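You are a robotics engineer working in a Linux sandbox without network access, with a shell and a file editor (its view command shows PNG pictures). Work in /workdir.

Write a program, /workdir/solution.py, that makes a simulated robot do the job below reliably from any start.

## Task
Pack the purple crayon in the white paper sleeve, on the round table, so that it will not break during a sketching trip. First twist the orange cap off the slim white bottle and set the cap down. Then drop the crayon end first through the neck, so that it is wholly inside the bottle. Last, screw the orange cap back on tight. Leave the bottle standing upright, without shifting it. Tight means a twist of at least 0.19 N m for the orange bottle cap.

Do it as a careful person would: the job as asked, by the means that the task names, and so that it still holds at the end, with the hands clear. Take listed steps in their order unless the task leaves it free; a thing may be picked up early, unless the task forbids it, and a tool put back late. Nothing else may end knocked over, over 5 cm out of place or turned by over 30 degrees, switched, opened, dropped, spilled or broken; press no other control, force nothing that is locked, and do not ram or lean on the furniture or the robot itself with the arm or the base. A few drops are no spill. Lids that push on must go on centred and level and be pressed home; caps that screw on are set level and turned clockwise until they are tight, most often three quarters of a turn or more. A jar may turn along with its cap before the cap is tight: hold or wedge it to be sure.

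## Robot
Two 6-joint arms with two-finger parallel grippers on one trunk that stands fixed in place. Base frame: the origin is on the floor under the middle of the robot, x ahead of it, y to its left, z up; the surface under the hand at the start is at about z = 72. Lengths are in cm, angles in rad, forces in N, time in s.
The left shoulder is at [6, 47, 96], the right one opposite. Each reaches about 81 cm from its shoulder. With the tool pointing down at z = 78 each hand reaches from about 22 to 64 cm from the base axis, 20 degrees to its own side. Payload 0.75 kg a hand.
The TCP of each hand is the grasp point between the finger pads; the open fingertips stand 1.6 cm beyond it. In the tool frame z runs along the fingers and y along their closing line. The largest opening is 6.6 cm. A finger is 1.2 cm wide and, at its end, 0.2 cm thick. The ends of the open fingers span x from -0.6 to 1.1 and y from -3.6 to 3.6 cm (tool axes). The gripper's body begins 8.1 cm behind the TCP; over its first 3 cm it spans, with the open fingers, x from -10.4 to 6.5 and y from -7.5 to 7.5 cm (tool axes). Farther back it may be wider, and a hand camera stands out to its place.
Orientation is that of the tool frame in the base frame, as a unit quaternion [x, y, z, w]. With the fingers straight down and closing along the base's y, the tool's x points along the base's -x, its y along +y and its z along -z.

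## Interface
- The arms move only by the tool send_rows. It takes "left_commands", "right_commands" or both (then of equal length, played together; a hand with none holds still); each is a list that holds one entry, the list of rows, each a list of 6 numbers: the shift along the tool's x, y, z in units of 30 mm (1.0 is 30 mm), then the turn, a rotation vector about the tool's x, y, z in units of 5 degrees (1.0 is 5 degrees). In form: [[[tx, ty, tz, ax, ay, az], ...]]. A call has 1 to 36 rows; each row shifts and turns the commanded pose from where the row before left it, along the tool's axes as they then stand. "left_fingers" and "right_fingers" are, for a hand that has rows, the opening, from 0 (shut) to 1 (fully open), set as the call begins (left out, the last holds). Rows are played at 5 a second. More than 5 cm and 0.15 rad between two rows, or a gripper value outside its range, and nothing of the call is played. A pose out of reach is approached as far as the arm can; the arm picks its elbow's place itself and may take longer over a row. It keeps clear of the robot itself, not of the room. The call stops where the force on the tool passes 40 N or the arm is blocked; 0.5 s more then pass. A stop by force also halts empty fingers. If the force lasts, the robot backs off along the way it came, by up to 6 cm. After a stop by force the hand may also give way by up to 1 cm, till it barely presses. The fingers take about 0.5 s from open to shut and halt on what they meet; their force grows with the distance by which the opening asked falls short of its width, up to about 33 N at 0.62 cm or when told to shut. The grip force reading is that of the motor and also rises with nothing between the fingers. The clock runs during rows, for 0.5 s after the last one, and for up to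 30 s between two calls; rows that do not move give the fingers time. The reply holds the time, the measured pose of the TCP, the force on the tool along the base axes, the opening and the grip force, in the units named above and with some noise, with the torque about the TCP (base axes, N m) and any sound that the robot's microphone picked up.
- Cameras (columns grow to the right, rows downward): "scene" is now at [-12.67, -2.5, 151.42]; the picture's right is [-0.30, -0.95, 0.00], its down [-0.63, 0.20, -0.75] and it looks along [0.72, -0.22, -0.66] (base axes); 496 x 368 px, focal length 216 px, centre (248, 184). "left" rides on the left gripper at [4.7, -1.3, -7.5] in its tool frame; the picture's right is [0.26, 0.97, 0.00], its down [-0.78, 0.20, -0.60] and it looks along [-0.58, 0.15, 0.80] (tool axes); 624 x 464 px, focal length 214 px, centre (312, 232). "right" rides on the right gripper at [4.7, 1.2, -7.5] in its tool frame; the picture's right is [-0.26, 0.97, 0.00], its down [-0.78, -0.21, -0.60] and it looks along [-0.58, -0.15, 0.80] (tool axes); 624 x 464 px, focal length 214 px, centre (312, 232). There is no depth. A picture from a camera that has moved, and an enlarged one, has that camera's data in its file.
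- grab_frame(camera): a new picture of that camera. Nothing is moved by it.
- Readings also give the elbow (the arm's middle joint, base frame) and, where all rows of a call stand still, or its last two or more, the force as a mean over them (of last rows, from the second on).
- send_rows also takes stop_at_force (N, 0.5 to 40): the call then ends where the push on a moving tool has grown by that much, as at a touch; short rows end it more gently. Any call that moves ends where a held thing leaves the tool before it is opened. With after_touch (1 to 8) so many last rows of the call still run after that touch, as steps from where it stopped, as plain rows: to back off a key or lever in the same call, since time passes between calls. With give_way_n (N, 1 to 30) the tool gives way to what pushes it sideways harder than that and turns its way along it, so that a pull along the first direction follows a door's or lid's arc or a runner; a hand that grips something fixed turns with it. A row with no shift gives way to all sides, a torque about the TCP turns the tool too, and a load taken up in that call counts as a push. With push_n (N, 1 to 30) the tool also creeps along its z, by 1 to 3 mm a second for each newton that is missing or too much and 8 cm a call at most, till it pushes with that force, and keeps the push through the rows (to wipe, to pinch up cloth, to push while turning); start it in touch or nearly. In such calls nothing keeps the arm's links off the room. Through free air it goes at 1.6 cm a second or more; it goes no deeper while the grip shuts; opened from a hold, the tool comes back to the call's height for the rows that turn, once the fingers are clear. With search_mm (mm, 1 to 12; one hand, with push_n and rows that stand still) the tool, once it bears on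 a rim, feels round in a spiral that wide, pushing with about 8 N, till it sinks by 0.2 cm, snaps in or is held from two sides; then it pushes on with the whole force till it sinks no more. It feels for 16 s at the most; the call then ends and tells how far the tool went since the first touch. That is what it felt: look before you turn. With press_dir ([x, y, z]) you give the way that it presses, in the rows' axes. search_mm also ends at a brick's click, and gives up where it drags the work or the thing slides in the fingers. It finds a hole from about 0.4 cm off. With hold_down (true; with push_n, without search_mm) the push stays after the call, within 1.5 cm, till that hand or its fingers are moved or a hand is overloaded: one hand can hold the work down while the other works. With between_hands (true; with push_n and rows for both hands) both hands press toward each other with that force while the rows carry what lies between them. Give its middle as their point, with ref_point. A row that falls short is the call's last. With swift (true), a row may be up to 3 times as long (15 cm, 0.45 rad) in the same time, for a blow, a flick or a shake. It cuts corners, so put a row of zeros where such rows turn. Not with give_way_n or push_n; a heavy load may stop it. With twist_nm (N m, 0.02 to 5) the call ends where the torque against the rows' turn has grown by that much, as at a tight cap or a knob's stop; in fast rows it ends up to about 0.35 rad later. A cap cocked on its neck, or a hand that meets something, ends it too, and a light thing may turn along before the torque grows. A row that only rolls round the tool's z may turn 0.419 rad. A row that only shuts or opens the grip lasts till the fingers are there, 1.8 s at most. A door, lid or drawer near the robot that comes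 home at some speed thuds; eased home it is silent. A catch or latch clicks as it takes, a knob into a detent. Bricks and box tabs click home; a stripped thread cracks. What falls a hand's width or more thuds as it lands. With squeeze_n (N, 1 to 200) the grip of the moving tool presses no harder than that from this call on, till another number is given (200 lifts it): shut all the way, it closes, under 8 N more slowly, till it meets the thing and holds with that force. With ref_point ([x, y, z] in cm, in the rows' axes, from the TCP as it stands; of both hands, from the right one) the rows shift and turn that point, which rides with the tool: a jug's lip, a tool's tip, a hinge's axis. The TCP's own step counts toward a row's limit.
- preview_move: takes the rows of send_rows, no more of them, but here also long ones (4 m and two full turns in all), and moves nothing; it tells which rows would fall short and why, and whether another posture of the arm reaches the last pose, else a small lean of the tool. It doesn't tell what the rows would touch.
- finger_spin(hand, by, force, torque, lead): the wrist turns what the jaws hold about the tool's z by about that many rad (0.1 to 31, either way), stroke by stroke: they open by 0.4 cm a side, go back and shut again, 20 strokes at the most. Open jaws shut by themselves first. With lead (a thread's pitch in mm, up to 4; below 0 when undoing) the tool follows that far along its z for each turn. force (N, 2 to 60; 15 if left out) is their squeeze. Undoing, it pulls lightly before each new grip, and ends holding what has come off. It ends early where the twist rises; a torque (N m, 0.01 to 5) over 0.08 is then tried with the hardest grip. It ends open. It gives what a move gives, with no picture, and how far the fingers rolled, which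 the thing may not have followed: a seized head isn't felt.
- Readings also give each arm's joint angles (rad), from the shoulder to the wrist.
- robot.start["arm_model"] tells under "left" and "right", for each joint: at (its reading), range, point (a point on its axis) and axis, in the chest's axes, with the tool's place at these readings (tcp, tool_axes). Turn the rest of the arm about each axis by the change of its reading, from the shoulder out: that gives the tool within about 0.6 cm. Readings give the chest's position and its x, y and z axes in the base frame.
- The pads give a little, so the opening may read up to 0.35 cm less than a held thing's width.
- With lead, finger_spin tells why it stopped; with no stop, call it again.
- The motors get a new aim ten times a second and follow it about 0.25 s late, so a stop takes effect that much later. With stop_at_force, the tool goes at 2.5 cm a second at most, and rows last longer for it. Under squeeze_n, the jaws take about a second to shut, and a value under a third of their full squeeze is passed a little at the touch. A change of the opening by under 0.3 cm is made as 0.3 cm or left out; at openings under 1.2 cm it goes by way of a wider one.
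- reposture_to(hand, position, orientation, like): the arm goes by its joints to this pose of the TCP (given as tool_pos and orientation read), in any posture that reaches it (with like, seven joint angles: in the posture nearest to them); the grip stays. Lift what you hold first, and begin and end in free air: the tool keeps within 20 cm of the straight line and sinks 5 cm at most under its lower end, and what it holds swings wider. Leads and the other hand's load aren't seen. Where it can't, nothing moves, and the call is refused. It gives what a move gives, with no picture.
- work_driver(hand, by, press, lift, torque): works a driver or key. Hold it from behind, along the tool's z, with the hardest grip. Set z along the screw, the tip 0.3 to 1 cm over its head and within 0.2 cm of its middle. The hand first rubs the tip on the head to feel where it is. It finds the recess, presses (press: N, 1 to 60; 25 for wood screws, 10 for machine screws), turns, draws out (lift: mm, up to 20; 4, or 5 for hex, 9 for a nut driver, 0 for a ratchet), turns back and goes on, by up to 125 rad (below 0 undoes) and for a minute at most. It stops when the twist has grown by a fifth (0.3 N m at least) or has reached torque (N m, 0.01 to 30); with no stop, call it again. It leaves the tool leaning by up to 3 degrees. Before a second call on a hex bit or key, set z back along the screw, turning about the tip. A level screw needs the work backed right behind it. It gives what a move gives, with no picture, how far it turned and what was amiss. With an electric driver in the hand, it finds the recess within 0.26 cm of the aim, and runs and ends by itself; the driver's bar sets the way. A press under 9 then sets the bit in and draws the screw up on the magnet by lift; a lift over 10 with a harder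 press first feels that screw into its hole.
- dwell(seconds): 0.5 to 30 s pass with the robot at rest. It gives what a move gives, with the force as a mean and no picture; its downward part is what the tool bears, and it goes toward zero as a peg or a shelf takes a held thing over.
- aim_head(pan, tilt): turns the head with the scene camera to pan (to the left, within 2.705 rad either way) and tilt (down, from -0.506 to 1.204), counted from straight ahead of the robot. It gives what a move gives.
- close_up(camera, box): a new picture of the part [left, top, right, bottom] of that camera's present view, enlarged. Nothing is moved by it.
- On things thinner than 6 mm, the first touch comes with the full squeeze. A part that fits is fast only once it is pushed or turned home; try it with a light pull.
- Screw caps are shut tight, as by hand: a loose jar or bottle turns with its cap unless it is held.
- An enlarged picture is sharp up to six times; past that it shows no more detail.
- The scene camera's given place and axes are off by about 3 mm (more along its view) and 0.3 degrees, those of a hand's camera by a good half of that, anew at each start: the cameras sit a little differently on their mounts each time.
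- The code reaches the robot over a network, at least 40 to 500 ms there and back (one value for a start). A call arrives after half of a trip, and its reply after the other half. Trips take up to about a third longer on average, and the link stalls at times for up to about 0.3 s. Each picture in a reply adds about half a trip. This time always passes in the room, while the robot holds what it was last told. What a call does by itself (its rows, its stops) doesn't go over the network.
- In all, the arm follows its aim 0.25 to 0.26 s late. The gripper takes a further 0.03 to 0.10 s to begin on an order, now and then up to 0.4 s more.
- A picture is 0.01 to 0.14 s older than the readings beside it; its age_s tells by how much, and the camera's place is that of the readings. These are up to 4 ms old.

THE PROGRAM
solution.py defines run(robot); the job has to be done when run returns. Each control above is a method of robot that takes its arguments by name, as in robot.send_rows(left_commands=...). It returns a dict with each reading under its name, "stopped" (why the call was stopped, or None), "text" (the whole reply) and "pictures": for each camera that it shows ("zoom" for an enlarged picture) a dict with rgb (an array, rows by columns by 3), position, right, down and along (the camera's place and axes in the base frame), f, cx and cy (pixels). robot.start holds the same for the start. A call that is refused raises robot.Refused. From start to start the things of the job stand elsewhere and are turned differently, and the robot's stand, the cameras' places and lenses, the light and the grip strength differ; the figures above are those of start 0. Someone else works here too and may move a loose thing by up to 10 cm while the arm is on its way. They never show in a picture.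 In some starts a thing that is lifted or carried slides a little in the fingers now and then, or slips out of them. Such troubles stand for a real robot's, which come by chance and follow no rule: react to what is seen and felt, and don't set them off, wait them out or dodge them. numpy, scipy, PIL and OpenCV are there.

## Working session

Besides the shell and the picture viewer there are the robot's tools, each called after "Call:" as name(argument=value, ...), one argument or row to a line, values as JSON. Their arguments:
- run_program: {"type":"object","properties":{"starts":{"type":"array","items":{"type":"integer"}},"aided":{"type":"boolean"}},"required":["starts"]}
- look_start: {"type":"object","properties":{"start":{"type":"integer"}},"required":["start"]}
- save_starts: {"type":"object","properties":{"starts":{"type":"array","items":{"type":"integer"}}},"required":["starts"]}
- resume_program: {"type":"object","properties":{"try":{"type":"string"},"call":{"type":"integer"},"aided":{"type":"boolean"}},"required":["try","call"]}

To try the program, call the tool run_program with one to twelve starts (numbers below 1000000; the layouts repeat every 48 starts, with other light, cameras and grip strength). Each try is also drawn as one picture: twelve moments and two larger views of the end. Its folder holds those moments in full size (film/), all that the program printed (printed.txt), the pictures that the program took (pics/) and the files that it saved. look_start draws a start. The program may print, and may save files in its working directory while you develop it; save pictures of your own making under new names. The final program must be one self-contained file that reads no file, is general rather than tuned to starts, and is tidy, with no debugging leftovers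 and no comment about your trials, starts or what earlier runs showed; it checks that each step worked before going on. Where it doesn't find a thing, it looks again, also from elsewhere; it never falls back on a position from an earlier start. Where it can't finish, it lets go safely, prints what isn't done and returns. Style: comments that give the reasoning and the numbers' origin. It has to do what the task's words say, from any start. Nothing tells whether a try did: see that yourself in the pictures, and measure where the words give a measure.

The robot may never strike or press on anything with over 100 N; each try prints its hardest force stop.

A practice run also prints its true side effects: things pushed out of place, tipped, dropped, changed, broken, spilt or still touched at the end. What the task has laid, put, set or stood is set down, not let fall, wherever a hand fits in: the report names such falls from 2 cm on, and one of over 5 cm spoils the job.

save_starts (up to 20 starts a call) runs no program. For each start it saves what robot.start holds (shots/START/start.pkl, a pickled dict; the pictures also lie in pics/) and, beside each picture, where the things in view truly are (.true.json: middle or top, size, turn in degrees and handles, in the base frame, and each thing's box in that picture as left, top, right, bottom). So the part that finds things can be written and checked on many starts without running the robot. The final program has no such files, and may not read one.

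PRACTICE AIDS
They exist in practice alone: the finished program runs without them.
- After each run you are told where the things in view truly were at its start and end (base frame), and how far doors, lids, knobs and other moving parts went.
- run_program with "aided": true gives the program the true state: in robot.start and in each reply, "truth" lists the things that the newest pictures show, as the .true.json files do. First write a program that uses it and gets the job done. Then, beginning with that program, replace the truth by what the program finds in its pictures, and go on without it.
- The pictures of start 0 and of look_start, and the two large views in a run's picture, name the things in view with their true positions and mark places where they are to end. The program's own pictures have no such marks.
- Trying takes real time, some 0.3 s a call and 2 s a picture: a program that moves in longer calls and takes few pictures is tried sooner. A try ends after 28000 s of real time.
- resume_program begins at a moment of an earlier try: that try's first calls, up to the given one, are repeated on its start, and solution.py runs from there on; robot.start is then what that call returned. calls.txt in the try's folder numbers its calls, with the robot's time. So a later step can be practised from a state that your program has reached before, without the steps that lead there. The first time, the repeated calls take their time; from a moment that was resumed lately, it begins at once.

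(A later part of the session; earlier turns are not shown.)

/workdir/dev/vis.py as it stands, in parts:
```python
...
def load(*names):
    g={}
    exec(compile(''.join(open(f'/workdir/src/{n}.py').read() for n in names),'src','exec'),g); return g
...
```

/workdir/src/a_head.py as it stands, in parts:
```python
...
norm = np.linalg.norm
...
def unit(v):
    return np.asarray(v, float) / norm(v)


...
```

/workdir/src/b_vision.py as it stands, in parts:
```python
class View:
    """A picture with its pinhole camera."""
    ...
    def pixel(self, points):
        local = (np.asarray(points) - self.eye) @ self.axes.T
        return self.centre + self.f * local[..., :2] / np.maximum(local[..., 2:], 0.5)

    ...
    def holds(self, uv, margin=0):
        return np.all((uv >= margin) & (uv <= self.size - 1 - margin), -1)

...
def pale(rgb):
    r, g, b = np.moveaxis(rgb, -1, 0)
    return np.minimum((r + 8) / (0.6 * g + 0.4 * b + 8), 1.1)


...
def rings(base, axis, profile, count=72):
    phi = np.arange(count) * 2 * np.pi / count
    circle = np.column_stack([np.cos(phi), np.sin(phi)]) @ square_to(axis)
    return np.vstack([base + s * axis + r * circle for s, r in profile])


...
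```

```bash
cd /workdir && cat src/a_head.py src/b_vision.py
```

```text
import cv2
import numpy as np
from scipy.ndimage import map_coordinates
from scipy.spatial.transform import Rotation

norm = np.linalg.norm
UP = np.array([0.0, 0.0, 1.0])
TABLE = 72.0

BODY = np.array([(0, 1.35), (0.15, 1.5), (12.2, 1.5), (13.0, 1.15)])
CAP = np.array([(0, 1.55), (2.3, 1.55), (2.4, 1.45)])
CAP_SEAT = 13.4


def unit(v):
    return np.asarray(v, float) / norm(v)


def turn(rotvec):
    return cv2.Rodrigues(np.asarray(rotvec, float))[0]


def rotvec(matrix):
    return Rotation.from_matrix(matrix).as_rotvec()


def frame(z, x):
    """Axes (as columns) with z as given and x as near to the given one as can be."""
    z = unit(z)
    x = unit(x - z * np.dot(x, z))
    return np.column_stack([x, np.cross(z, x), z])


def square_to(axis):
    """Two unit vectors square to the axis and to each other."""
    return frame(axis, np.eye(3)[np.argmin(np.abs(axis))]).T[:2]


def bend(a, b):
    """The smallest rotation that takes direction a to direction b."""
    cross = np.cross(unit(a), unit(b))
    return turn(cross / max(norm(cross), 1e-9) * np.arctan2(norm(cross), unit(a) @ unit(b)))


def angle(a, b):
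    return np.degrees(np.arccos(np.clip(unit(a) @ unit(b), -1, 1)))


class View:
    """A picture with its pinhole camera."""

    def __init__(self, picture):
        self.rgb = np.asarray(picture["rgb"], np.float32)
        self.eye = np.asarray(picture["position"], float)
        self.axes = np.array([picture["right"], picture["down"], picture["along"]], float)
        self.f = picture["f"]
        self.centre = np.array([picture["cx"], picture["cy"]]) - 0.5   # pixel centres are whole numbers
        self.size = np.array(self.rgb.shape[1::-1])

    def pixel(self, points):
        local = (np.asarray(points) - self.eye) @ self.axes.T
        return self.centre + self.f * local[..., :2] / np.maximum(local[..., 2:], 0.5)

    def ray(self, uv):
        flat = (np.asarray(uv) - self.centre) / self.f
        return np.concatenate([flat, np.ones_like(flat[..., :1])], -1) @ self.axes

    def scale(self, point):
        """Pixels per cm at that point."""
        return self.f / max((point - self.eye) @ self.axes[2], 0.5)

    def holds(self, uv, margin=0):
        return np.all((uv >= margin) & (uv <= self.size - 1 - margin), -1)

    def sample(self, uv, image=None):
        image = self.rgb if image is None else image
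        uv = np.asarray(uv, np.float32)
        out = cv2.remap(image, uv.reshape(-1, uv.shape[-2], 2), None, cv2.INTER_LINEAR,
                        borderMode=cv2.BORDER_REPLICATE)
        return out.reshape(uv.shape[:-1] + image.shape[2:])


def pale(rgb):
    r, g, b = np.moveaxis(rgb, -1, 0)
    return np.minimum((r + 8) / (0.6 * g + 0.4 * b + 8), 1.1)


def orange(rgb):
    r, g, b = np.moveaxis(rgb, -1, 0)
    return np.clip((np.minimum(r, 2.0 * g) - b) / (r + 25), 0, 0.7)


def rings(base, axis, profile, count=72):
    phi = np.arange(count) * 2 * np.pi / count
    circle = np.column_stack([np.cos(phi), np.sin(phi)]) @ square_to(axis)
    return np.vstack([base + s * axis + r * circle for s, r in profile])


def outline(view, base, axis, parts, gap=5.0):
    """Points on the visible outline: places, outward normals in the picture, part numbers."""
    found = []
    for number, (profile, _) in enumerate(parts):
        points = rings(base, axis, profile)
        hull = cv2.convexHull(view.pixel(points).astype(np.float32), returnPoints=False)[:, 0]
        points = points[np.append(hull, hull[0])]
        uv = view.pixel(points)
        side = np.diff(uv, axis=0)
        length = np.maximum(norm(side, axis=1), 1e-6)
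        ends = np.append(0, np.cumsum(length))
        at = np.arange(0, ends[-1], max(gap, ends[-1] / 400))
        i = np.searchsorted(ends, at, side="right") - 1
        share = (at - ends[i]) / length[i]
        depth = np.maximum((points - view.eye) @ view.axes[2], 0.5)
        share = share * depth[i] / (share * depth[i] + (1 - share) * depth[i + 1])
        place = points[i] + share[:, None] * (points[i + 1] - points[i])
        normal = np.column_stack([side[i, 1], -side[i, 0]]) / length[i, None]
        seen = view.holds(view.pixel(place), 4)
        # a point is hidden where its line of sight passes through another part
        sight = place[:, None] + np.linspace(0, 1, 150)[:, None] * (view.eye - place)[:, None] - base
        height = sight @ axis
        radius = norm(sight - height[..., None] * axis, axis=-1)
        for other, (shape, _) in enumerate(parts):
            if other != number:
                seen &= ~np.any(radius < np.interp(height, *shape.T, left=-1, right=-1) + 0.04, 1)
        found.append((place[seen], normal[seen], np.full(seen.sum(), number)))
    return [np.concatenate(column) for column in zip(*found)]


def find_edges(view, uv, normal, look, reach):
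    """How far out along each normal the thing's colour ends, and how clear that edge is."""
    steps = np.arange(-int(reach) - 5, int(reach) + 6)
    tangent = normal[:, ::-1] * [-1, 1]
    strip = np.mean([view.sample(uv[:, None] + steps[:, None] * normal[:, None] + k * tangent[:, None])
                     for k in (-1.5, -0.5, 0.5, 1.5)], 0)
    inner = (strip[:, 2:-8] + strip[:, 3:-7]) / 2
    outer = (strip[:, 7:-3] + strip[:, 8:-2]) / 2
    contrast = look(inner) - look(outer)
    slope = norm(strip[:, 6:-4] - strip[:, 4:-6], axis=-1)
    rows = np.arange(len(uv))
    score = np.maximum(contrast, 0) * np.sqrt(slope)
    best = np.argmax(score * (1 - 0.3 * (steps[5:-5] / max(reach, 1)) ** 2), 1)
    # to a fraction of a pixel: the middle of the step from the inner to the outer colour
    change = (inner - outer)[rows, best]
    near = strip[rows[:, None], best[:, None] + np.arange(2, 9)]
    fall = np.maximum(-np.diff(np.einsum("nkc,nc->nk", near, change), axis=1), 0) ** 2 + 1e-9
    offset = steps[5:-5][best] + fall @ np.arange(-2.5, 3) / fall.sum(1)
    return offset, contrast[rows, best], inner[rows, best]


def fit(view, base, axis, parts, reach=0.6, free=(2.0, 2.0, 0.1), hidden=None):
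    """Refine the pose of a turned shape on its outline."""
    base0, axis0 = base, axis
    reach = reach * view.scale(base + axis * np.mean([p[:, 0].mean() for p, _ in parts]))
    for reach in np.maximum(reach * np.array([1, 0.7, 0.4, 0.2, 0.1, 0.05]), 3):
        place, normal, part = outline(view, base, axis, parts)
        if hidden is not None:
            keep = ~hidden(view, place)
            place, normal, part = place[keep], normal[keep], part[keep]
        if len(place) < 10:
            return None
        uv = view.pixel(place)
        offset, weight = np.zeros((2, len(place)))
        for number, (_, look) in enumerate(parts):
            mine = part == number
            if mine.any():
                offset[mine], contrast, colour = find_edges(view, uv[mine], normal[mine], look, reach)
                bright = colour[:, 0] > 0.4 * np.median(colour[:, 0])
                weight[mine] = np.clip((contrast - 0.03) / 0.12, 0, 1) * bright
        across = square_to(axis)
        moves = [np.broadcast_to(e, place.shape) for e in np.eye(3)]
        moves += [np.outer((place - base) @ axis, e) - np.outer((place - base) @ e, axis) for e in across]
        jac = np.column_stack([np.sum((view.pixel(place + 1e-3 * m) - uv) * normal, 1) / 1e-3 for m in moves])
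        prior = np.diag(1 / np.square([free[0], free[0], free[1], free[2], free[2]]))
        back = np.append(base0 - base, across @ (axis0 - axis))
        step = np.zeros(5)
        for width in np.geomspace(reach, max(reach / 6, 0.7), 8):
            w = weight / (1 + ((offset - jac @ step) / width) ** 2) ** 2
            info = jac.T @ (w[:, None] * jac) / 4 + prior
            step = np.linalg.solve(info, jac.T @ (w * offset) / 4 + prior @ back)
        base, axis = base + step[:3], unit(axis + step[3:] @ across)
    good = (weight > 0.3) & (np.abs(offset - jac @ step) < 1.5)
    return dict(base=base, axis=axis, share=[good[part == k].mean() if np.any(part == k) else 0 for k in range(len(parts))],
                sigma=np.sqrt(np.diag(np.linalg.inv(info))), dbg=(uv, normal, offset, weight, good, place, part))
```

```bash
cd /workdir && cat src/c_arm.py dev/harness.py
```

```text
class Link:
    """The robot's calls; keeps the newest readings."""

    def __init__(self, robot):
        self.robot = robot
        self.now = dict(robot.start)

    def __call__(self, name, **arguments):
        reply = getattr(self.robot, name)(**arguments)
        self.now.update({key: value for key, value in reply.items() if value is not None})
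        return reply


class Arm:
    def __init__(self, link, hand):
        self.link, self.hand = link, hand
        model, chest = link.now["arm_model"][hand], np.array(link.now["chest position"])
        self.live = [0, 1, 3, 4, 5, 6]
        self.at = np.array(model["at"])[self.live]
        self.limits = np.array(model["range"])[self.live].T
        self.points = np.array(model["point"])[self.live] + chest
        self.axes = np.array([unit(model["axis"][i]) for i in self.live])
        self.tool = np.array(model["tcp"]) + chest, turn(rotvec(np.array(model["tool_axes"]).T))
        self.shoulder = self.points[1]
        self.aim = self.pose
        self.learnt = np.zeros((2, 6))
        picture = link.now["pictures"][hand]
        place, axes = self.pose
        self.lens = axes.T @ (picture["position"] - place)
        self.lens_axes = np.array([picture[k] for k in ("right", "down", "along")]) @ axes
        self.picture = picture

    def read(self, name):
        return self.link.now[f"{self.hand}_{name}"]

    @property
    def pose(self):
        return self.forward(self.joints)[:2]

    @property
    def joints(self):
        q = np.array(self.read("joint angles"))[self.live]
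        place, _, axes, points = self.forward(q)
        jac = np.cross(axes, place - points).T
        return q + np.linalg.solve(jac.T @ jac + 200 * np.eye(6), jac.T @ (self.read("tool_pos") - place))

    def forward(self, q):
        rotation, shift = np.eye(3), np.zeros(3)
        axes, points = np.zeros((2, 6, 3))
        for i in range(6):
            axes[i], points[i] = rotation @ self.axes[i], rotation @ self.points[i] + shift
            step = turn(self.axes[i] * (q[i] - self.at[i]))
            shift = shift + rotation @ (self.points[i] - step @ self.points[i])
            rotation = rotation @ step
        return rotation @ self.tool[0] + shift, rotation @ self.tool[1], axes, points

    def solve(self, place, axes, q):
        for _ in range(60):
            p, r, joint_axes, points = self.forward(q)
            error = np.append(place - p, 20 * cv2.Rodrigues(axes @ r.T)[0][:, 0])
            if norm(error) < 2e-3:
                break
            jac = np.vstack([np.cross(joint_axes, p - points).T, 20 * joint_axes.T])
            step = np.linalg.solve(jac.T @ jac + 0.05 * np.eye(6), jac.T @ error)
            q = np.clip(q + step * min(1, 0.3 / np.abs(step).max()), *self.limits)
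        return q, norm(error)

    def band(self, q):
        place, _, axes, points = self.forward(q)
        middle = np.array([0, -0.020, -0.005, 0, -0.004, 0])
        half = np.array([0.0035, 0.019, 0.009, 0.004, 0.005, 0.004])
        return np.array([middle - half, middle + half]) + self.learnt

    def rows_to(self, poses):
        rows = []
        for place, axes in poses:
            p, r = self.aim
            spin = rotvec(r.T @ axes)
            count = int(max(norm(place - p) / 4.5, norm(spin) / 0.14)) + 1
            for i in range(count):
                shift = (r @ turn(spin * i / count)).T @ (place - p) / count
                rows.append([float(v) for v in np.append(shift / 3.0, np.degrees(spin / count) / 5.0)])
            self.aim = place, axes
        return rows

    def send(self, rows, fingers=None, **options):
        if fingers is not None:
            options[f"{self.hand}_fingers"] = float(np.clip(fingers / 6.6, 0, 1))
        for i in range(0, len(rows), 36):
            reply = self.link("send_rows", **{f"{self.hand}_commands": [rows[i:i + 36]]}, **options)
            if reply["stopped"]:
                break
        return reply

    def line(self, place, axes=None, step=2.0, learn=True, **options):
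        p, r = self.pose
        axes = r if axes is None else axes
        spin = rotvec(r.T @ axes)
        count = int(max(norm(place - p) / step, norm(spin) / 0.1)) + 1
        path = [self.joints]
        for share in np.arange(1, count + 1) / count:
            q, miss = self.solve(p + share * (place - p), r @ turn(share * spin), path[-1])
            assert miss < 0.3, "reach"
            path.append(q)
        aims, side = [], np.full(6, 0.5)
        for q0, q1 in zip(path, path[1:]):
            side = np.where(np.abs(q1 - q0) * count > 8e-4, q1 > q0, side)
            low, high = self.band(q1)
            lead = low + side * (high - low)
            aims += [q0 + lead] * (not aims) + [q1 + lead]
        aims += [aims[-1], aims[-1], path[-1] + (low + high) / 2]
        reply = self.send(self.rows_to([self.forward(q)[:2] for q in aims]), **options)
        q = self.joints
        self.link.note('edge', self.hand, path[0], path[-2], path[-1], side, lead, q, learn, self.learnt.copy())
        if learn and not reply["stopped"]:
            short = path[-1] - q
            for j in np.flatnonzero(side != 0.5):
                stuck = abs(q[j] - path[0][j]) < 5e-4
                self.learnt[int(side[j]), j] += np.clip(short[j] * (2.0 if stuck else 0.8), -0.012, 0.012)
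        return reply

    def settle(self, place, axes=None, within=0.1, tries=4, **options):
        axes = self.pose[1] if axes is None else axes
        for _ in range(tries):
            self.line(place, axes, **options)
            p, r = self.pose
            print('    settle', self.hand, (p - place).round(2), np.degrees(rotvec(r @ axes.T)).round(2))
            if norm(p - place) < within and norm(rotvec(r.T @ axes)) < within * 0.07:
                break

    def swing(self, q):
        place, axes = self.forward(q + self.band(q).mean(0))[:2]
        self.link("reposture_to", hand=self.hand, position=[float(v) for v in place],
                  orientation=[float(v) for v in Rotation.from_matrix(axes).as_quat()],
                  like=[float(v) for v in np.insert(q, 2, 0.0)])
        self.aim = place, axes

    def outward(self, place):
        return unit((place - self.shoulder) * [1, 1, 0])

    def pitched(self, place, pitch):
        out, a = self.outward(place), np.radians(pitch)
        return frame(out * np.cos(a) - UP * np.sin(a), -out * np.sin(a) - UP * np.cos(a))

    def posture(self, place, axes, wrist):
        out = self.outward(place - 20 * axes[:, 2])
        return self.solve(place, axes, np.array([np.arctan2(out[1], out[0]) * self.axes[0, 2], 0.4, 1.4, 0, wrist, 0]))

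    def look(self, points, margin=0.12):
        place, axes = self.pose
        right, down, along = self.lens_axes @ axes.T
        whole = View(dict(self.picture, position=place + axes @ self.lens, right=right, down=down, along=along))
        return close_up(self.link, self.hand, whole, points, margin)


def close_up(link, camera, whole, points, margin):
    uv = whole.pixel(points)
    low, high = uv.min(0) - margin * whole.f, uv.max(0) + margin * whole.f
    half = whole.size * np.clip(np.max((high - low) / whole.size), 1 / 6, 1) / 2
    middle = np.clip((low + high) / 2, half, whole.size - half)
    box = [int(round(v)) for v in np.append(middle - half, middle + half)]
    return View(link("close_up", camera=camera, box=box)["pictures"]["zoom"])


def snap(view, base, axis, parts, swing=0.14, twist=0.1, hidden=None):
    """Coarse search: the turn of the camera that lays the outline on the clearest edges."""
    place, normal, part = outline(view, base, axis, parts)
    if hidden is not None:
        keep = ~hidden(view, place)
        place, normal, part = place[keep], normal[keep], part[keep]
    if len(place) < 10:
        return base, axis
    thin = slice(None, None, len(place) // 120 + 1)
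    place, normal, part = place[thin], normal[thin], part[thin]
    middle = place.mean(0)
    blur = max(1.5, 0.2 * min(p[:, 1].max() for p, _ in parts) * view.scale(middle))
    slopes = []
    for _, look in parts:
        smooth = cv2.GaussianBlur(look(view.rgb).astype(np.float32), (0, 0), blur)
        slopes.append(np.dstack(np.gradient(smooth)[::-1]) * blur * 2.5)
    along = unit(middle - view.eye)
    grid = np.arange(-swing, swing + 1e-6, max(blur / view.f, swing / 25))
    pairs = np.stack(np.meshgrid(grid, grid), -1).reshape(-1, 2)
    best = (-np.inf, None)
    for roll in np.linspace(-twist, twist, 7):
        turns = Rotation.from_rotvec(pairs @ square_to(along) + roll * along).as_matrix()
        uv = view.pixel(view.eye + np.einsum("kij,nj->kni", turns, place - view.eye))
        score = np.zeros(len(turns))
        for number, slope in enumerate(slopes):
            mine = part == number
            if mine.any():
                edge = -np.sum(view.sample(uv[:, mine], slope) * normal[mine], -1)
                score += np.sum(np.clip(edge, -0.05, 0.2) * view.holds(uv[:, mine]), 1)
        score *= 1 - 0.1 * np.sum(pairs ** 2, 1) / swing ** 2
        if score.max() > best[0]:
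            best = score.max(), turns[score.argmax()]
    return view.eye + best[1] @ (base - view.eye), best[1] @ axis


import pickle as _pk, time as _tm
np.set_printoptions(suppress=True, precision=2, linewidth=200)
class Rec:
    def __init__(s, robot):
        s._r = robot; s.start = robot.start; s.Refused = robot.Refused; s.log = [('start','',{},dict(robot.start))]; s.notes = []
    def __getattr__(s, name):
        f = getattr(s._r, name)
        def g(**k):
            r = f(**k)
            s.log.append((name, '', k, {a: (b if a != 'pictures' else {c: dict(d) for c, d in b.items()}) for a, b in r.items()}))
            extra = [l for l in r['text'].split('\n') if not l.startswith(('left_', 'right_', 'chest', 'head', 'time')) and 'joints allow' not in l and 'of its own' not in l and name!='grab_frame']
            if extra or r.get('stopped'): print('  #%d %s' % (len(s.log) - 1, name), r.get('stopped'), extra)
            return r
        return g
    def save(s):
        _pk.dump(s.log, open('log.pkl', 'wb')); _pk.dump(s.notes, open('notes.pkl', 'wb'))
def _note(s, *a): s.robot.notes.append((len(s.robot.log) - 1,) + a)
Link.note = _note
def truth(r): return {x['name']: x for x in r['truth']}
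def state(arm, tag=''):
    print('#%d' % (len(arm.link.robot.log) - 1), tag, arm.hand, 't', arm.link.now['time_s'], 'pos', arm.pose[0], 'F', arm.read('contact_force'), 'M', arm.read('moment'), 'w', arm.read('grip_width'), arm.read('grip_force'), 'q', arm.read('joint angles'))
def restore(robot, run, n):
    log = _pk.load(open('/workdir/runs/%s/log.pkl' % run, 'rb'))[:n + 1]
    now = robot.start; robot.start = log[0][3]; robot.log = log
    link = Link(robot); arms = {h: Arm(link, h) for h in ('left', 'right')}
    for name, _, k, r in log[1:]:
        link.now.update({a: b for a, b in r.items() if b is not None})
        if name == 'reposture_to': arms[k['hand']].aim = np.array(k['position']), Rotation.from_quat(k['orientation']).as_matrix()
        if name == 'send_rows':
            for h, a in arms.items():
                for row in k.get(h + '_commands', [[]])[0]:
                    p, R = a.aim; a.aim = p + R @ np.array(row[:3]) * 3, R @ turn(np.radians(np.array(row[3:]) * 5))
    link.now.update({a: b for a, b in now.items() if b is not None})
    return link, arms['left'], arms['right']
def tr(link):
    T = truth(link.now)
    print('   truth', [(k[:6], T[k]['centre'], T[k]['yaw'], T[k]['tilt']) for k in ('empty varnish bottle', 'orange bottle cap', 'crayon') if k in T])
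```

```bash
cd /workdir && cat dev/e3.py dev/e4.py dev/e5.py dev/vis.py mont.py
```

```text
CAPPED=[(BODY,pale),(CAP+[CAP_SEAT,0],orange)]
def see(arm,base,axis,parts,coarse=True):
    v=arm.look(rings(base,axis,np.vstack([p for p,_ in parts]),8),0.14 if coarse else 0.05)
    if coarse: base,axis=snap(v,base,axis,parts)
    r=fit(v,base,axis,parts)
    p,R=arm.pose
    print('see',arm.hand,r['base'],'top',r['base']+15.8*r['axis'],'tilt',np.degrees(r['axis'][:2]),np.array(r['share']),'in tool: foot',R.T@(r['base']-p),'axis',np.degrees(R.T@r['axis']))
    return r['base'],r['axis']
def run(robot):
    robot=Rec(robot); link=Link(robot)
    try:
        T=truth(robot.start); b=np.array(T['empty varnish bottle']['centre']); b[2]=72
        L,R=Arm(link,'left'),Arm(link,'right')
        scene=View(robot.start['pictures']['scene'])
        Rr=R.pitched(b,90); R.swing(R.posture(b+[0,0,22],Rr,1.4)[0]); R.settle(b+[0,0,21],Rr)
        rb,ra=see(R,b,UP,CAPPED)
        Rl=L.pitched(b,10); v=L.outward(b)
        L.swing(L.posture(b+[0,0,20]-14*v,Rl,-0.8)[0])
        L.settle(b+[0,0,9]-7*v,Rl,within=0.3)
        lb,la=see(L,b,UP,CAPPED)
        for i in range(2):
            L.settle(lb+8*la,bend(UP,la)@Rl,step=1.0)
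            lb,la=see(L,lb,la,CAPPED,i==0)
        L.send([[0.]*6]*6,fingers=0,squeeze_n=30); state(L,'held')
        lb,la=see(L,lb,la,CAPPED,False)
        rb,ra=see(R,rb,ra,CAPPED,False)
        for i in range(2):
            R.settle(rb+15.0*ra,bend(UP,ra)@Rr,step=1.0)
            rb,ra=see(R,rb,ra,CAPPED,False)
        close_up(link,'scene',scene,[b,b+[0,0,25]],0.03)
        state(R,'before')
        r=link('finger_spin',hand='right',by=-12.0,force=25,lead=-3); state(R,'spun'); state(L); print(truth(link.now) if 'truth' in link.now else '')
        close_up(link,'scene',scene,[b,b+[0,0,25]],0.03)
        L.look([lb+13*la,lb+17*la]); R.look([rb,rb+15*ra])
    finally: robot.save()

def roll(arm,by,rise=0,rate=0.3,**o):
    p,R=arm.aim; n=int(abs(by)/rate)+1
    rows=[[0,0,-rise/3/n,0,0,float(np.degrees(by/n)/5)] for i in range(n)]+[[0.]*6]*2
    arm.aim=p-R[:,2]*rise,R@turn([0,0,by])
    return arm.send(rows,**o)
def run(robot):
    robot=Rec(robot)
    try:
        link,L,R=restore(robot,'005_start13',30)
        b=np.array([41.5,-10.8,72])
        state(R,'0')
        print(link('preview_move',right_commands=[[[0,0,0,0,0,33]]])['text'])
        print(link('preview_move',right_commands=[[[0,0,0,0,0,-33]]])['text'])
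        for stroke in range(2):
            roll(R,2.8-R.joints[5],fingers=4.5); state(R,'back'); R.look([b,b+15*UP],0.05); tr(link)
            R.send([[0.]*6]*6,fingers=0,squeeze_n=30); state(R,'grip')
            for by in (-.1,-.1,-.1,-.2,-.5,-.8,-.8,-1,-1,-1):
                roll(R,by,rise=-by*0.055); state(R,'turn'); 
                if by<-0.7: R.look([b,b+15*UP],0.05); tr(link)
            state(L)
            R.send([[0.]*6]*3,fingers=4.5); R.look([b,b+15*UP],0.05); tr(link)
    finally: robot.save()

def run(robot):
    robot=Rec(robot)
    try:
        link,L,R=restore(robot,'006_start13',69)
        scene=View(robot.start['pictures']['scene'])
        b=np.array([41.5,-10.8,72]); lb=np.array([40.5,-11.8,71.6])
        p,Rr=R.pose
        for dz in (0.5,1.2,2.5):
            R.line(p+dz*UP,Rr,step=0.4,learn=False); state(R,'lift'); state(L); R.look([b,b+19*UP],0.05); tr(link)
        R.line(p+5*UP,R.pitched(b,90)); R.look([b,b+15*UP],0.05)
        spot=b+[-3,-13,0]
        R.line(spot+20*UP,R.pitched(spot,90)); R.look([b,b+15*UP],0.05)
        L.look([lb+12*UP,lb+15*UP],0.1)
        close_up(link,'scene',scene,[b,b+[0,0,15]],0.0)
        R.settle(spot+3.5*UP,within=0.2); R.look([R.pose[0]-UP],0.3); tr(link)
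        for z in (2.5,2.0,1.7,1.4,1.1):
            R.line(spot+z*UP,step=0.3,learn=False); state(R,'down'); R.look([R.pose[0]-UP],0.3); tr(link)
        R.send([[0.]*6]*4,fingers=5); R.look([R.pose[0]-UP],0.3); tr(link)
        R.line(spot+22*UP)
        R.line(b+R.outward(b)*4.7+20*UP,R.pitched(b,90)); R.look([b,b+15*UP],0.1)
        R.line(b+R.outward(b)*-3+20*UP,R.pitched(b,60)); R.look([b+11*UP,b+15*UP],0.1)
        R.line(b+R.outward(b)*-6+21*UP,R.pitched(b,20)); R.look([b+11*UP,b+15*UP],0.1)
    finally: robot.save()
import sys,pickle,numpy as np,cv2
sys.path.insert(0,'/workdir')
from mont import mont
np.set_printoptions(suppress=True,precision=3,linewidth=200)
def load(*names):
    g={}
    exec(compile(''.join(open(f'/workdir/src/{n}.py').read() for n in names),'src','exec'),g); return g
def draw(view,r,txt=''):
    im=np.ascontiguousarray(view.rgb[:,:,::-1].astype(np.uint8))
    if r is not None:
        uv,n,off,w,good=r['dbg'][:5]
        for u,nn,o,ww,g in zip(uv,n,off,w,good):
            cv2.circle(im,tuple(((u+(nn*o if g else 0))*16).astype(int)),16,(0,255,0) if g else (0,0,255),-1,cv2.LINE_AA,4)
    cv2.putText(im,txt,(3,14),0,0.5,(0,255,255),1)
    return im
def pics(run):
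    return [(tag,c,p,r) for name,tag,k,r in pickle.load(open(f'/workdir/runs/{run}/log.pkl','rb')) for c,p in r.get('pictures',{}).items()]
import sys,cv2,numpy as np
def mont(ims,cols,out='/workdir/m.png',w=624,h=464):
    r=[]
    for im in ims:
        s=min(w/im.shape[1],h/im.shape[0]); t=cv2.resize(im,None,fx=s,fy=s,interpolation=cv2.INTER_AREA if s<1 else cv2.INTER_CUBIC)
        c=np.zeros((h,w,3),np.uint8); c[:t.shape[0],:t.shape[1]]=t[:h,:w]; r.append(c)
    while len(r)%cols: r.append(np.zeros((h,w,3),np.uint8))
    cv2.imwrite(out,np.vstack([np.hstack(r[i:i+cols]) for i in range(0,len(r),cols)]))
if __name__=='__main__':
    ims=[]
    for f in sys.argv[2:]:
        im=cv2.imread(f); cv2.putText(im,f.split('/')[-1],(3,14),0,0.5,(0,255,255),1); ims.append(im)
    mont(ims,int(sys.argv[1]))
```

```bash
cd /workdir && P=runs/007_start13/pics; python mont.py 3 $P/097_zoom.png $P/102_zoom.png $P/103_zoom.png $P/104_zoom.png $P/110_zoom.png $P/124_zoom.png $P/128_zoom.png $P/130_zoom.png $P/133_zoom.png
```

```text
(no output)
```

View /workdir/m.png

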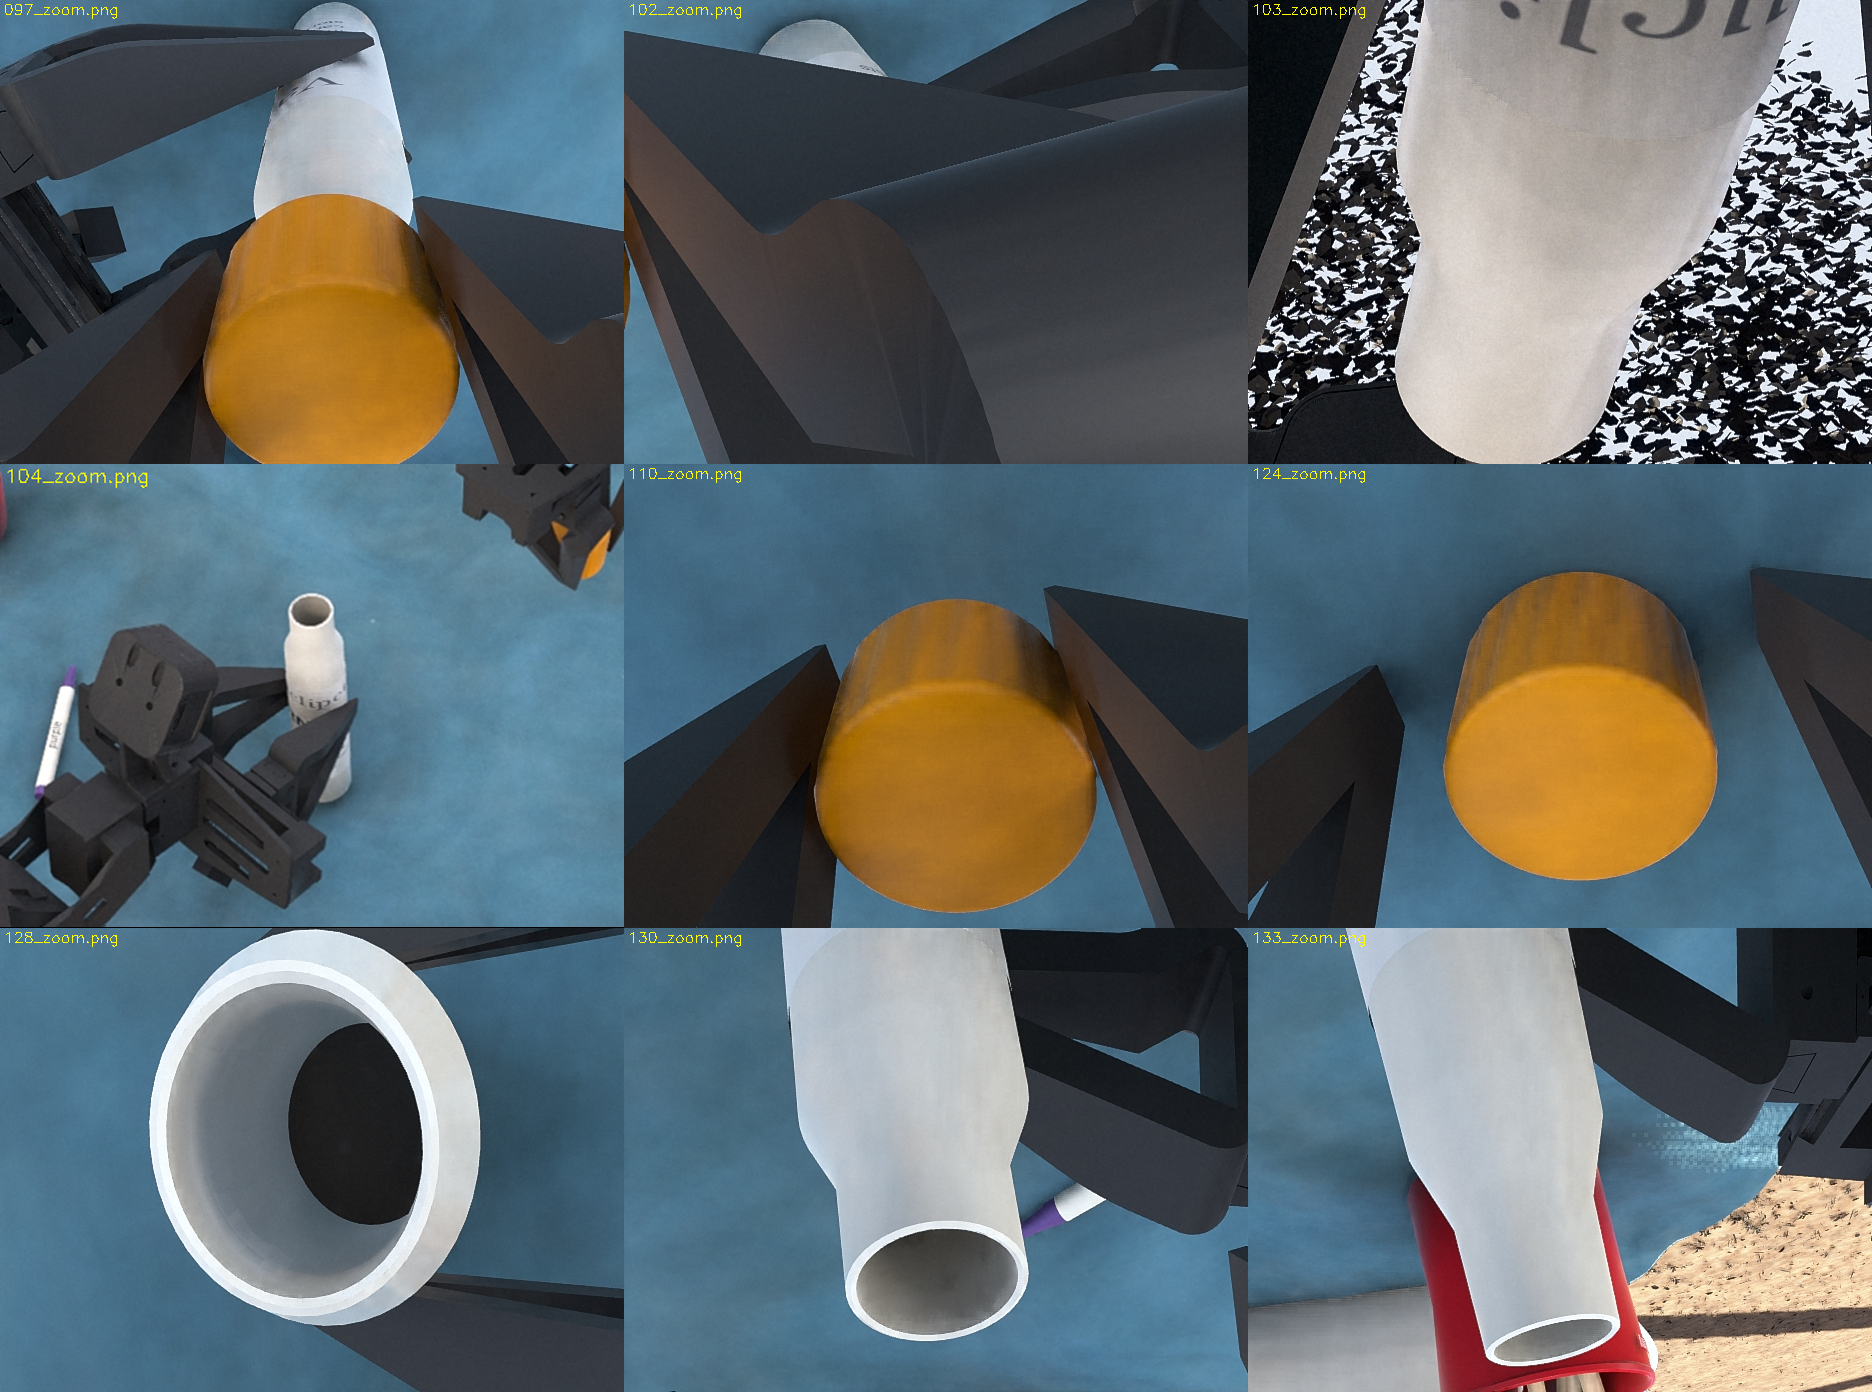

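```bash
cd /workdir && cat > dev/an6.py <<'E'
import sys; sys.path.insert(0,'/workdir/dev')
from vis import *
from scipy.optimize import least_squares
g=load('a_head','b_vision'); globals().update(g)
log=pickle.load(open('runs/007_start13/log.pkl','rb'))
def prof(p): return np.array([(0,1.35),(0.15,1.5),(p[0],1.5),(p[1],p[2]),(15,p[2])])
ims=[]
for n in (128,130,133,103,104):
    v=View(log[n][3]['pictures']['zoom'])
    print(n,v.eye,v.f,[ (t['name'],t['centre'],t['size']) for t in log[n][3].get('truth',[]) if 'varn' in t['name']])
    ims.append(v.rgb[:,:,::-1].astype(np.uint8))
cv2.imwrite('/workdir/m.png',cv2.resize(np.hstack(ims[1:3]),None,fx=1.4,fy=1.4))
E
python dev/an6.py; cat shots/0/pics/000_scene.true.json | python -c "
import json,sys
d=json.load(sys.stdin)
for t in (d if isinstance(d,list) else d.values()): print(t)" | head -30
```

```text
0.0
[{'name': 'empty varnish bottle', 'centre': [54.2, -12.2, 79.5], 'size': [3.0, 3.0, 15.0], 'yaw': -52.0, 'tilt': 0, 'foot_top_z': [72.0, 87.0], 'box': [220, 198, 229, 220]}, {'name': 'crayon', 'centre': [39.4, 1.5, 72.4], 'size': [9.2, 0.8, 0.8], 'yaw': 23.0, 'tilt': 0, 'foot_top_z': [72.0, 72.8], 'box': [195, 243, 208, 260]}, {'name': 'orange bottle cap', 'centre': [54.2, -12.2, 86.6], 'size': [3.1, 3.1, 2.4], 'yaw': -52.0, 'tilt': 0, 'foot_top_z': [85.4, 87.8], 'box': [219, 191, 227, 200]}, {'name': 'white bottle cap', 'centre': [30.0, -40.0, 73.1], 'size': [3.4, 3.4, 2.2], 'yaw': -135.0, 'tilt': 0, 'foot_top_z': [72.0, 74.2], 'box': [299, 238, 308, 248]}]Traceback (most recent call last):
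  File "/workdir/dev/an6.py", line 9, in <module>
    v=View(log[n][3]['pictures']['zoom'])
           ~~~^^^
IndexError: list index out of range
```

```bash
cd /workdir && cat > dev/an6.py <<'E'
import sys; sys.path.insert(0,'/workdir/dev')
from vis import *
import json
from scipy.optimize import least_squares
g=load('a_head','b_vision'); globals().update(g)
def pic(run,n,kind='zoom'):
    j=json.load(open(f'/workdir/runs/{run}/pics/{n:03d}_{kind}.json')); return j
print(pic('007_start13',130))
log=pickle.load(open('runs/007_start13/log.pkl','rb'))
print(len(log),[(i,l[0]) for i,l in enumerate(log[-12:],len(log)-12)])
E
python dev/an6.py
```

```text
{'position': [32.81, -17.76, 95.99], 'right': [-0.5351, 0.8354, 0.1252], 'down': [0.4119, 0.1287, 0.9021], 'along': [0.7375, 0.5343, -0.413], 'f': 1139.0, 'cx': 333.3, 'cy': 650.7, 'age_s': 0.123}
106 [(94, 'close_up'), (95, 'send_rows'), (96, 'close_up'), (97, 'send_rows'), (98, 'close_up'), (99, 'send_rows'), (100, 'send_rows'), (101, 'close_up'), (102, 'send_rows'), (103, 'close_up'), (104, 'send_rows'), (105, 'close_up')]
```

```bash
cd /workdir && tail -45 runs/007_start13/calls.txt | cut -c1-150; cat > dev/an6.py <<'E'
import sys; sys.path.insert(0,'/workdir/dev')
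from vis import *
import json
from scipy.optimize import least_squares
g=load('a_head','b_vision'); globals().update(g)
log=pickle.load(open('runs/007_start13/log.pkl','rb'))
print([(i,l[2].get('camera')) for i,l in enumerate(log) if l[0]=='close_up' and i>69])
def prof(p): return np.array([(0,1.35),(0.15,1.5),(p[0],1.5),(p[1],p[2]),(15,p[2])])
# silhouette points by threshold on paleness
def sil(v,thr=0.8):
    m=((pale(v.rgb)>thr)&(v.rgb[...,0]>110)&(v.rgb[...,2]>100)).astype(np.uint8)
    m=cv2.morphologyEx(m,cv2.MORPH_OPEN,np.ones((3,3)))
    c=max(cv2.findContours(m,cv2.RETR_EXTERNAL,cv2.CHAIN_APPROX_NONE)[0],key=len)[:,0].astype(float)
    return c[v.holds(c,3)]
def sd(v,uv,base,axis,P):
    ray=v.ray(uv); ray/=norm(ray,axis=1)[:,None]
    t=np.linspace(3,25,900)
    X=v.eye+t[None,:,None]*ray[:,None]-base
    h=X@axis; r=norm(X-h[...,None]*axis,axis=-1)
    d=np.maximum(r-np.interp(h,*P.T),h-15)
    return d.min(1)
ims=[]
for n in (103,):
    v=View(log[n][3]['pictures']['zoom']); c=sil(v)[::6]
    c=c[norm(c-[400,315],axis=1)>25]
    def res(x): 
        a=unit([x[3],x[4],1]); return np.append(sd(v,c,x[:3]-15*a,a,prof(x[5:])),0.1*x[3:5])
    r=least_squares(res,[41.5,-11,87,0,0,11.5,12.5,1.1],loss='soft_l1',f_scale=0.01,diff_step=1e-4,x_scale=[1,1,1,.1,.1,1,1,1])
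    print(n,r.x,np.median(np.abs(r.fun)))
    a=unit([r.x[3],r.x[4],1]); im=np.ascontiguousarray(v.rgb[:,:,::-1].astype(np.uint8))
    for u in v.pixel(rings(r.x[:3]-15*a,a,list(prof(r.x[5:]))+[(15,0.95)])): cv2.circle(im,tuple(u.astype(int)),1,(0,0,255),-1)
    ims.append(im)
cv2.imwrite('/workdir/m.png',cv2.resize(np.hstack(ims),None,fx=1.6,fy=1.6))
E
python dev/an6.py
```

```text
61 101.7 s send_rows
62 102.1 s close_up
63 104.2 s send_rows
64 104.6 s close_up
65 106.9 s send_rows
66 107.3 s close_up
67 109.6 s send_rows
68 110.0 s close_up
69 112.3 s send_rows
70 114.4 s send_rows
71 114.8 s close_up
72 117.3 s send_rows
73 117.7 s close_up
74 120.6 s send_rows
75 121.0 s close_up
76 128.6 s send_rows
77 128.9 s close_up
78 132.2 s send_rows
79 132.6 s close_up
80 133.2 s close_up
81 133.8 s close_up
82 137.5 s send_rows
83 139.4 s send_rows
84 141.3 s send_rows
85 143.2 s send_rows
86 143.6 s close_up
87 146.3 s send_rows
88 146.7 s close_up
89 149.0 s send_rows
90 149.4 s close_up
91 151.4 s send_rows
92 151.8 s close_up
93 154.1 s send_rows
94 154.5 s close_up
95 157.0 s send_rows
96 157.4 s close_up
97 159.5 s send_rows
98 159.9 s close_up
99 164.0 s send_rows
100 167.5 s send_rows
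101 167.9 s close_up
102 171.1 s send_rows
103 171.4 s close_up
104 175.0 s send_rows
105 175.3 s close_up
[(71, 'right'), (73, 'right'), (75, 'right'), (77, 'right'), (79, 'right'), (80, 'left'), (81, 'scene'), (86, 'right'), (88, 'right'), (90, 'right'), (92, 'right'), (94, 'right'), (96, 'right'), (98, 'right'), (101, 'right'), (103, 'right'), (105, 'right')]
103 [ 41.56  -11.112  87.165   0.02    0.004  12.197  13.224   1.096] 0.004098056790653337
```

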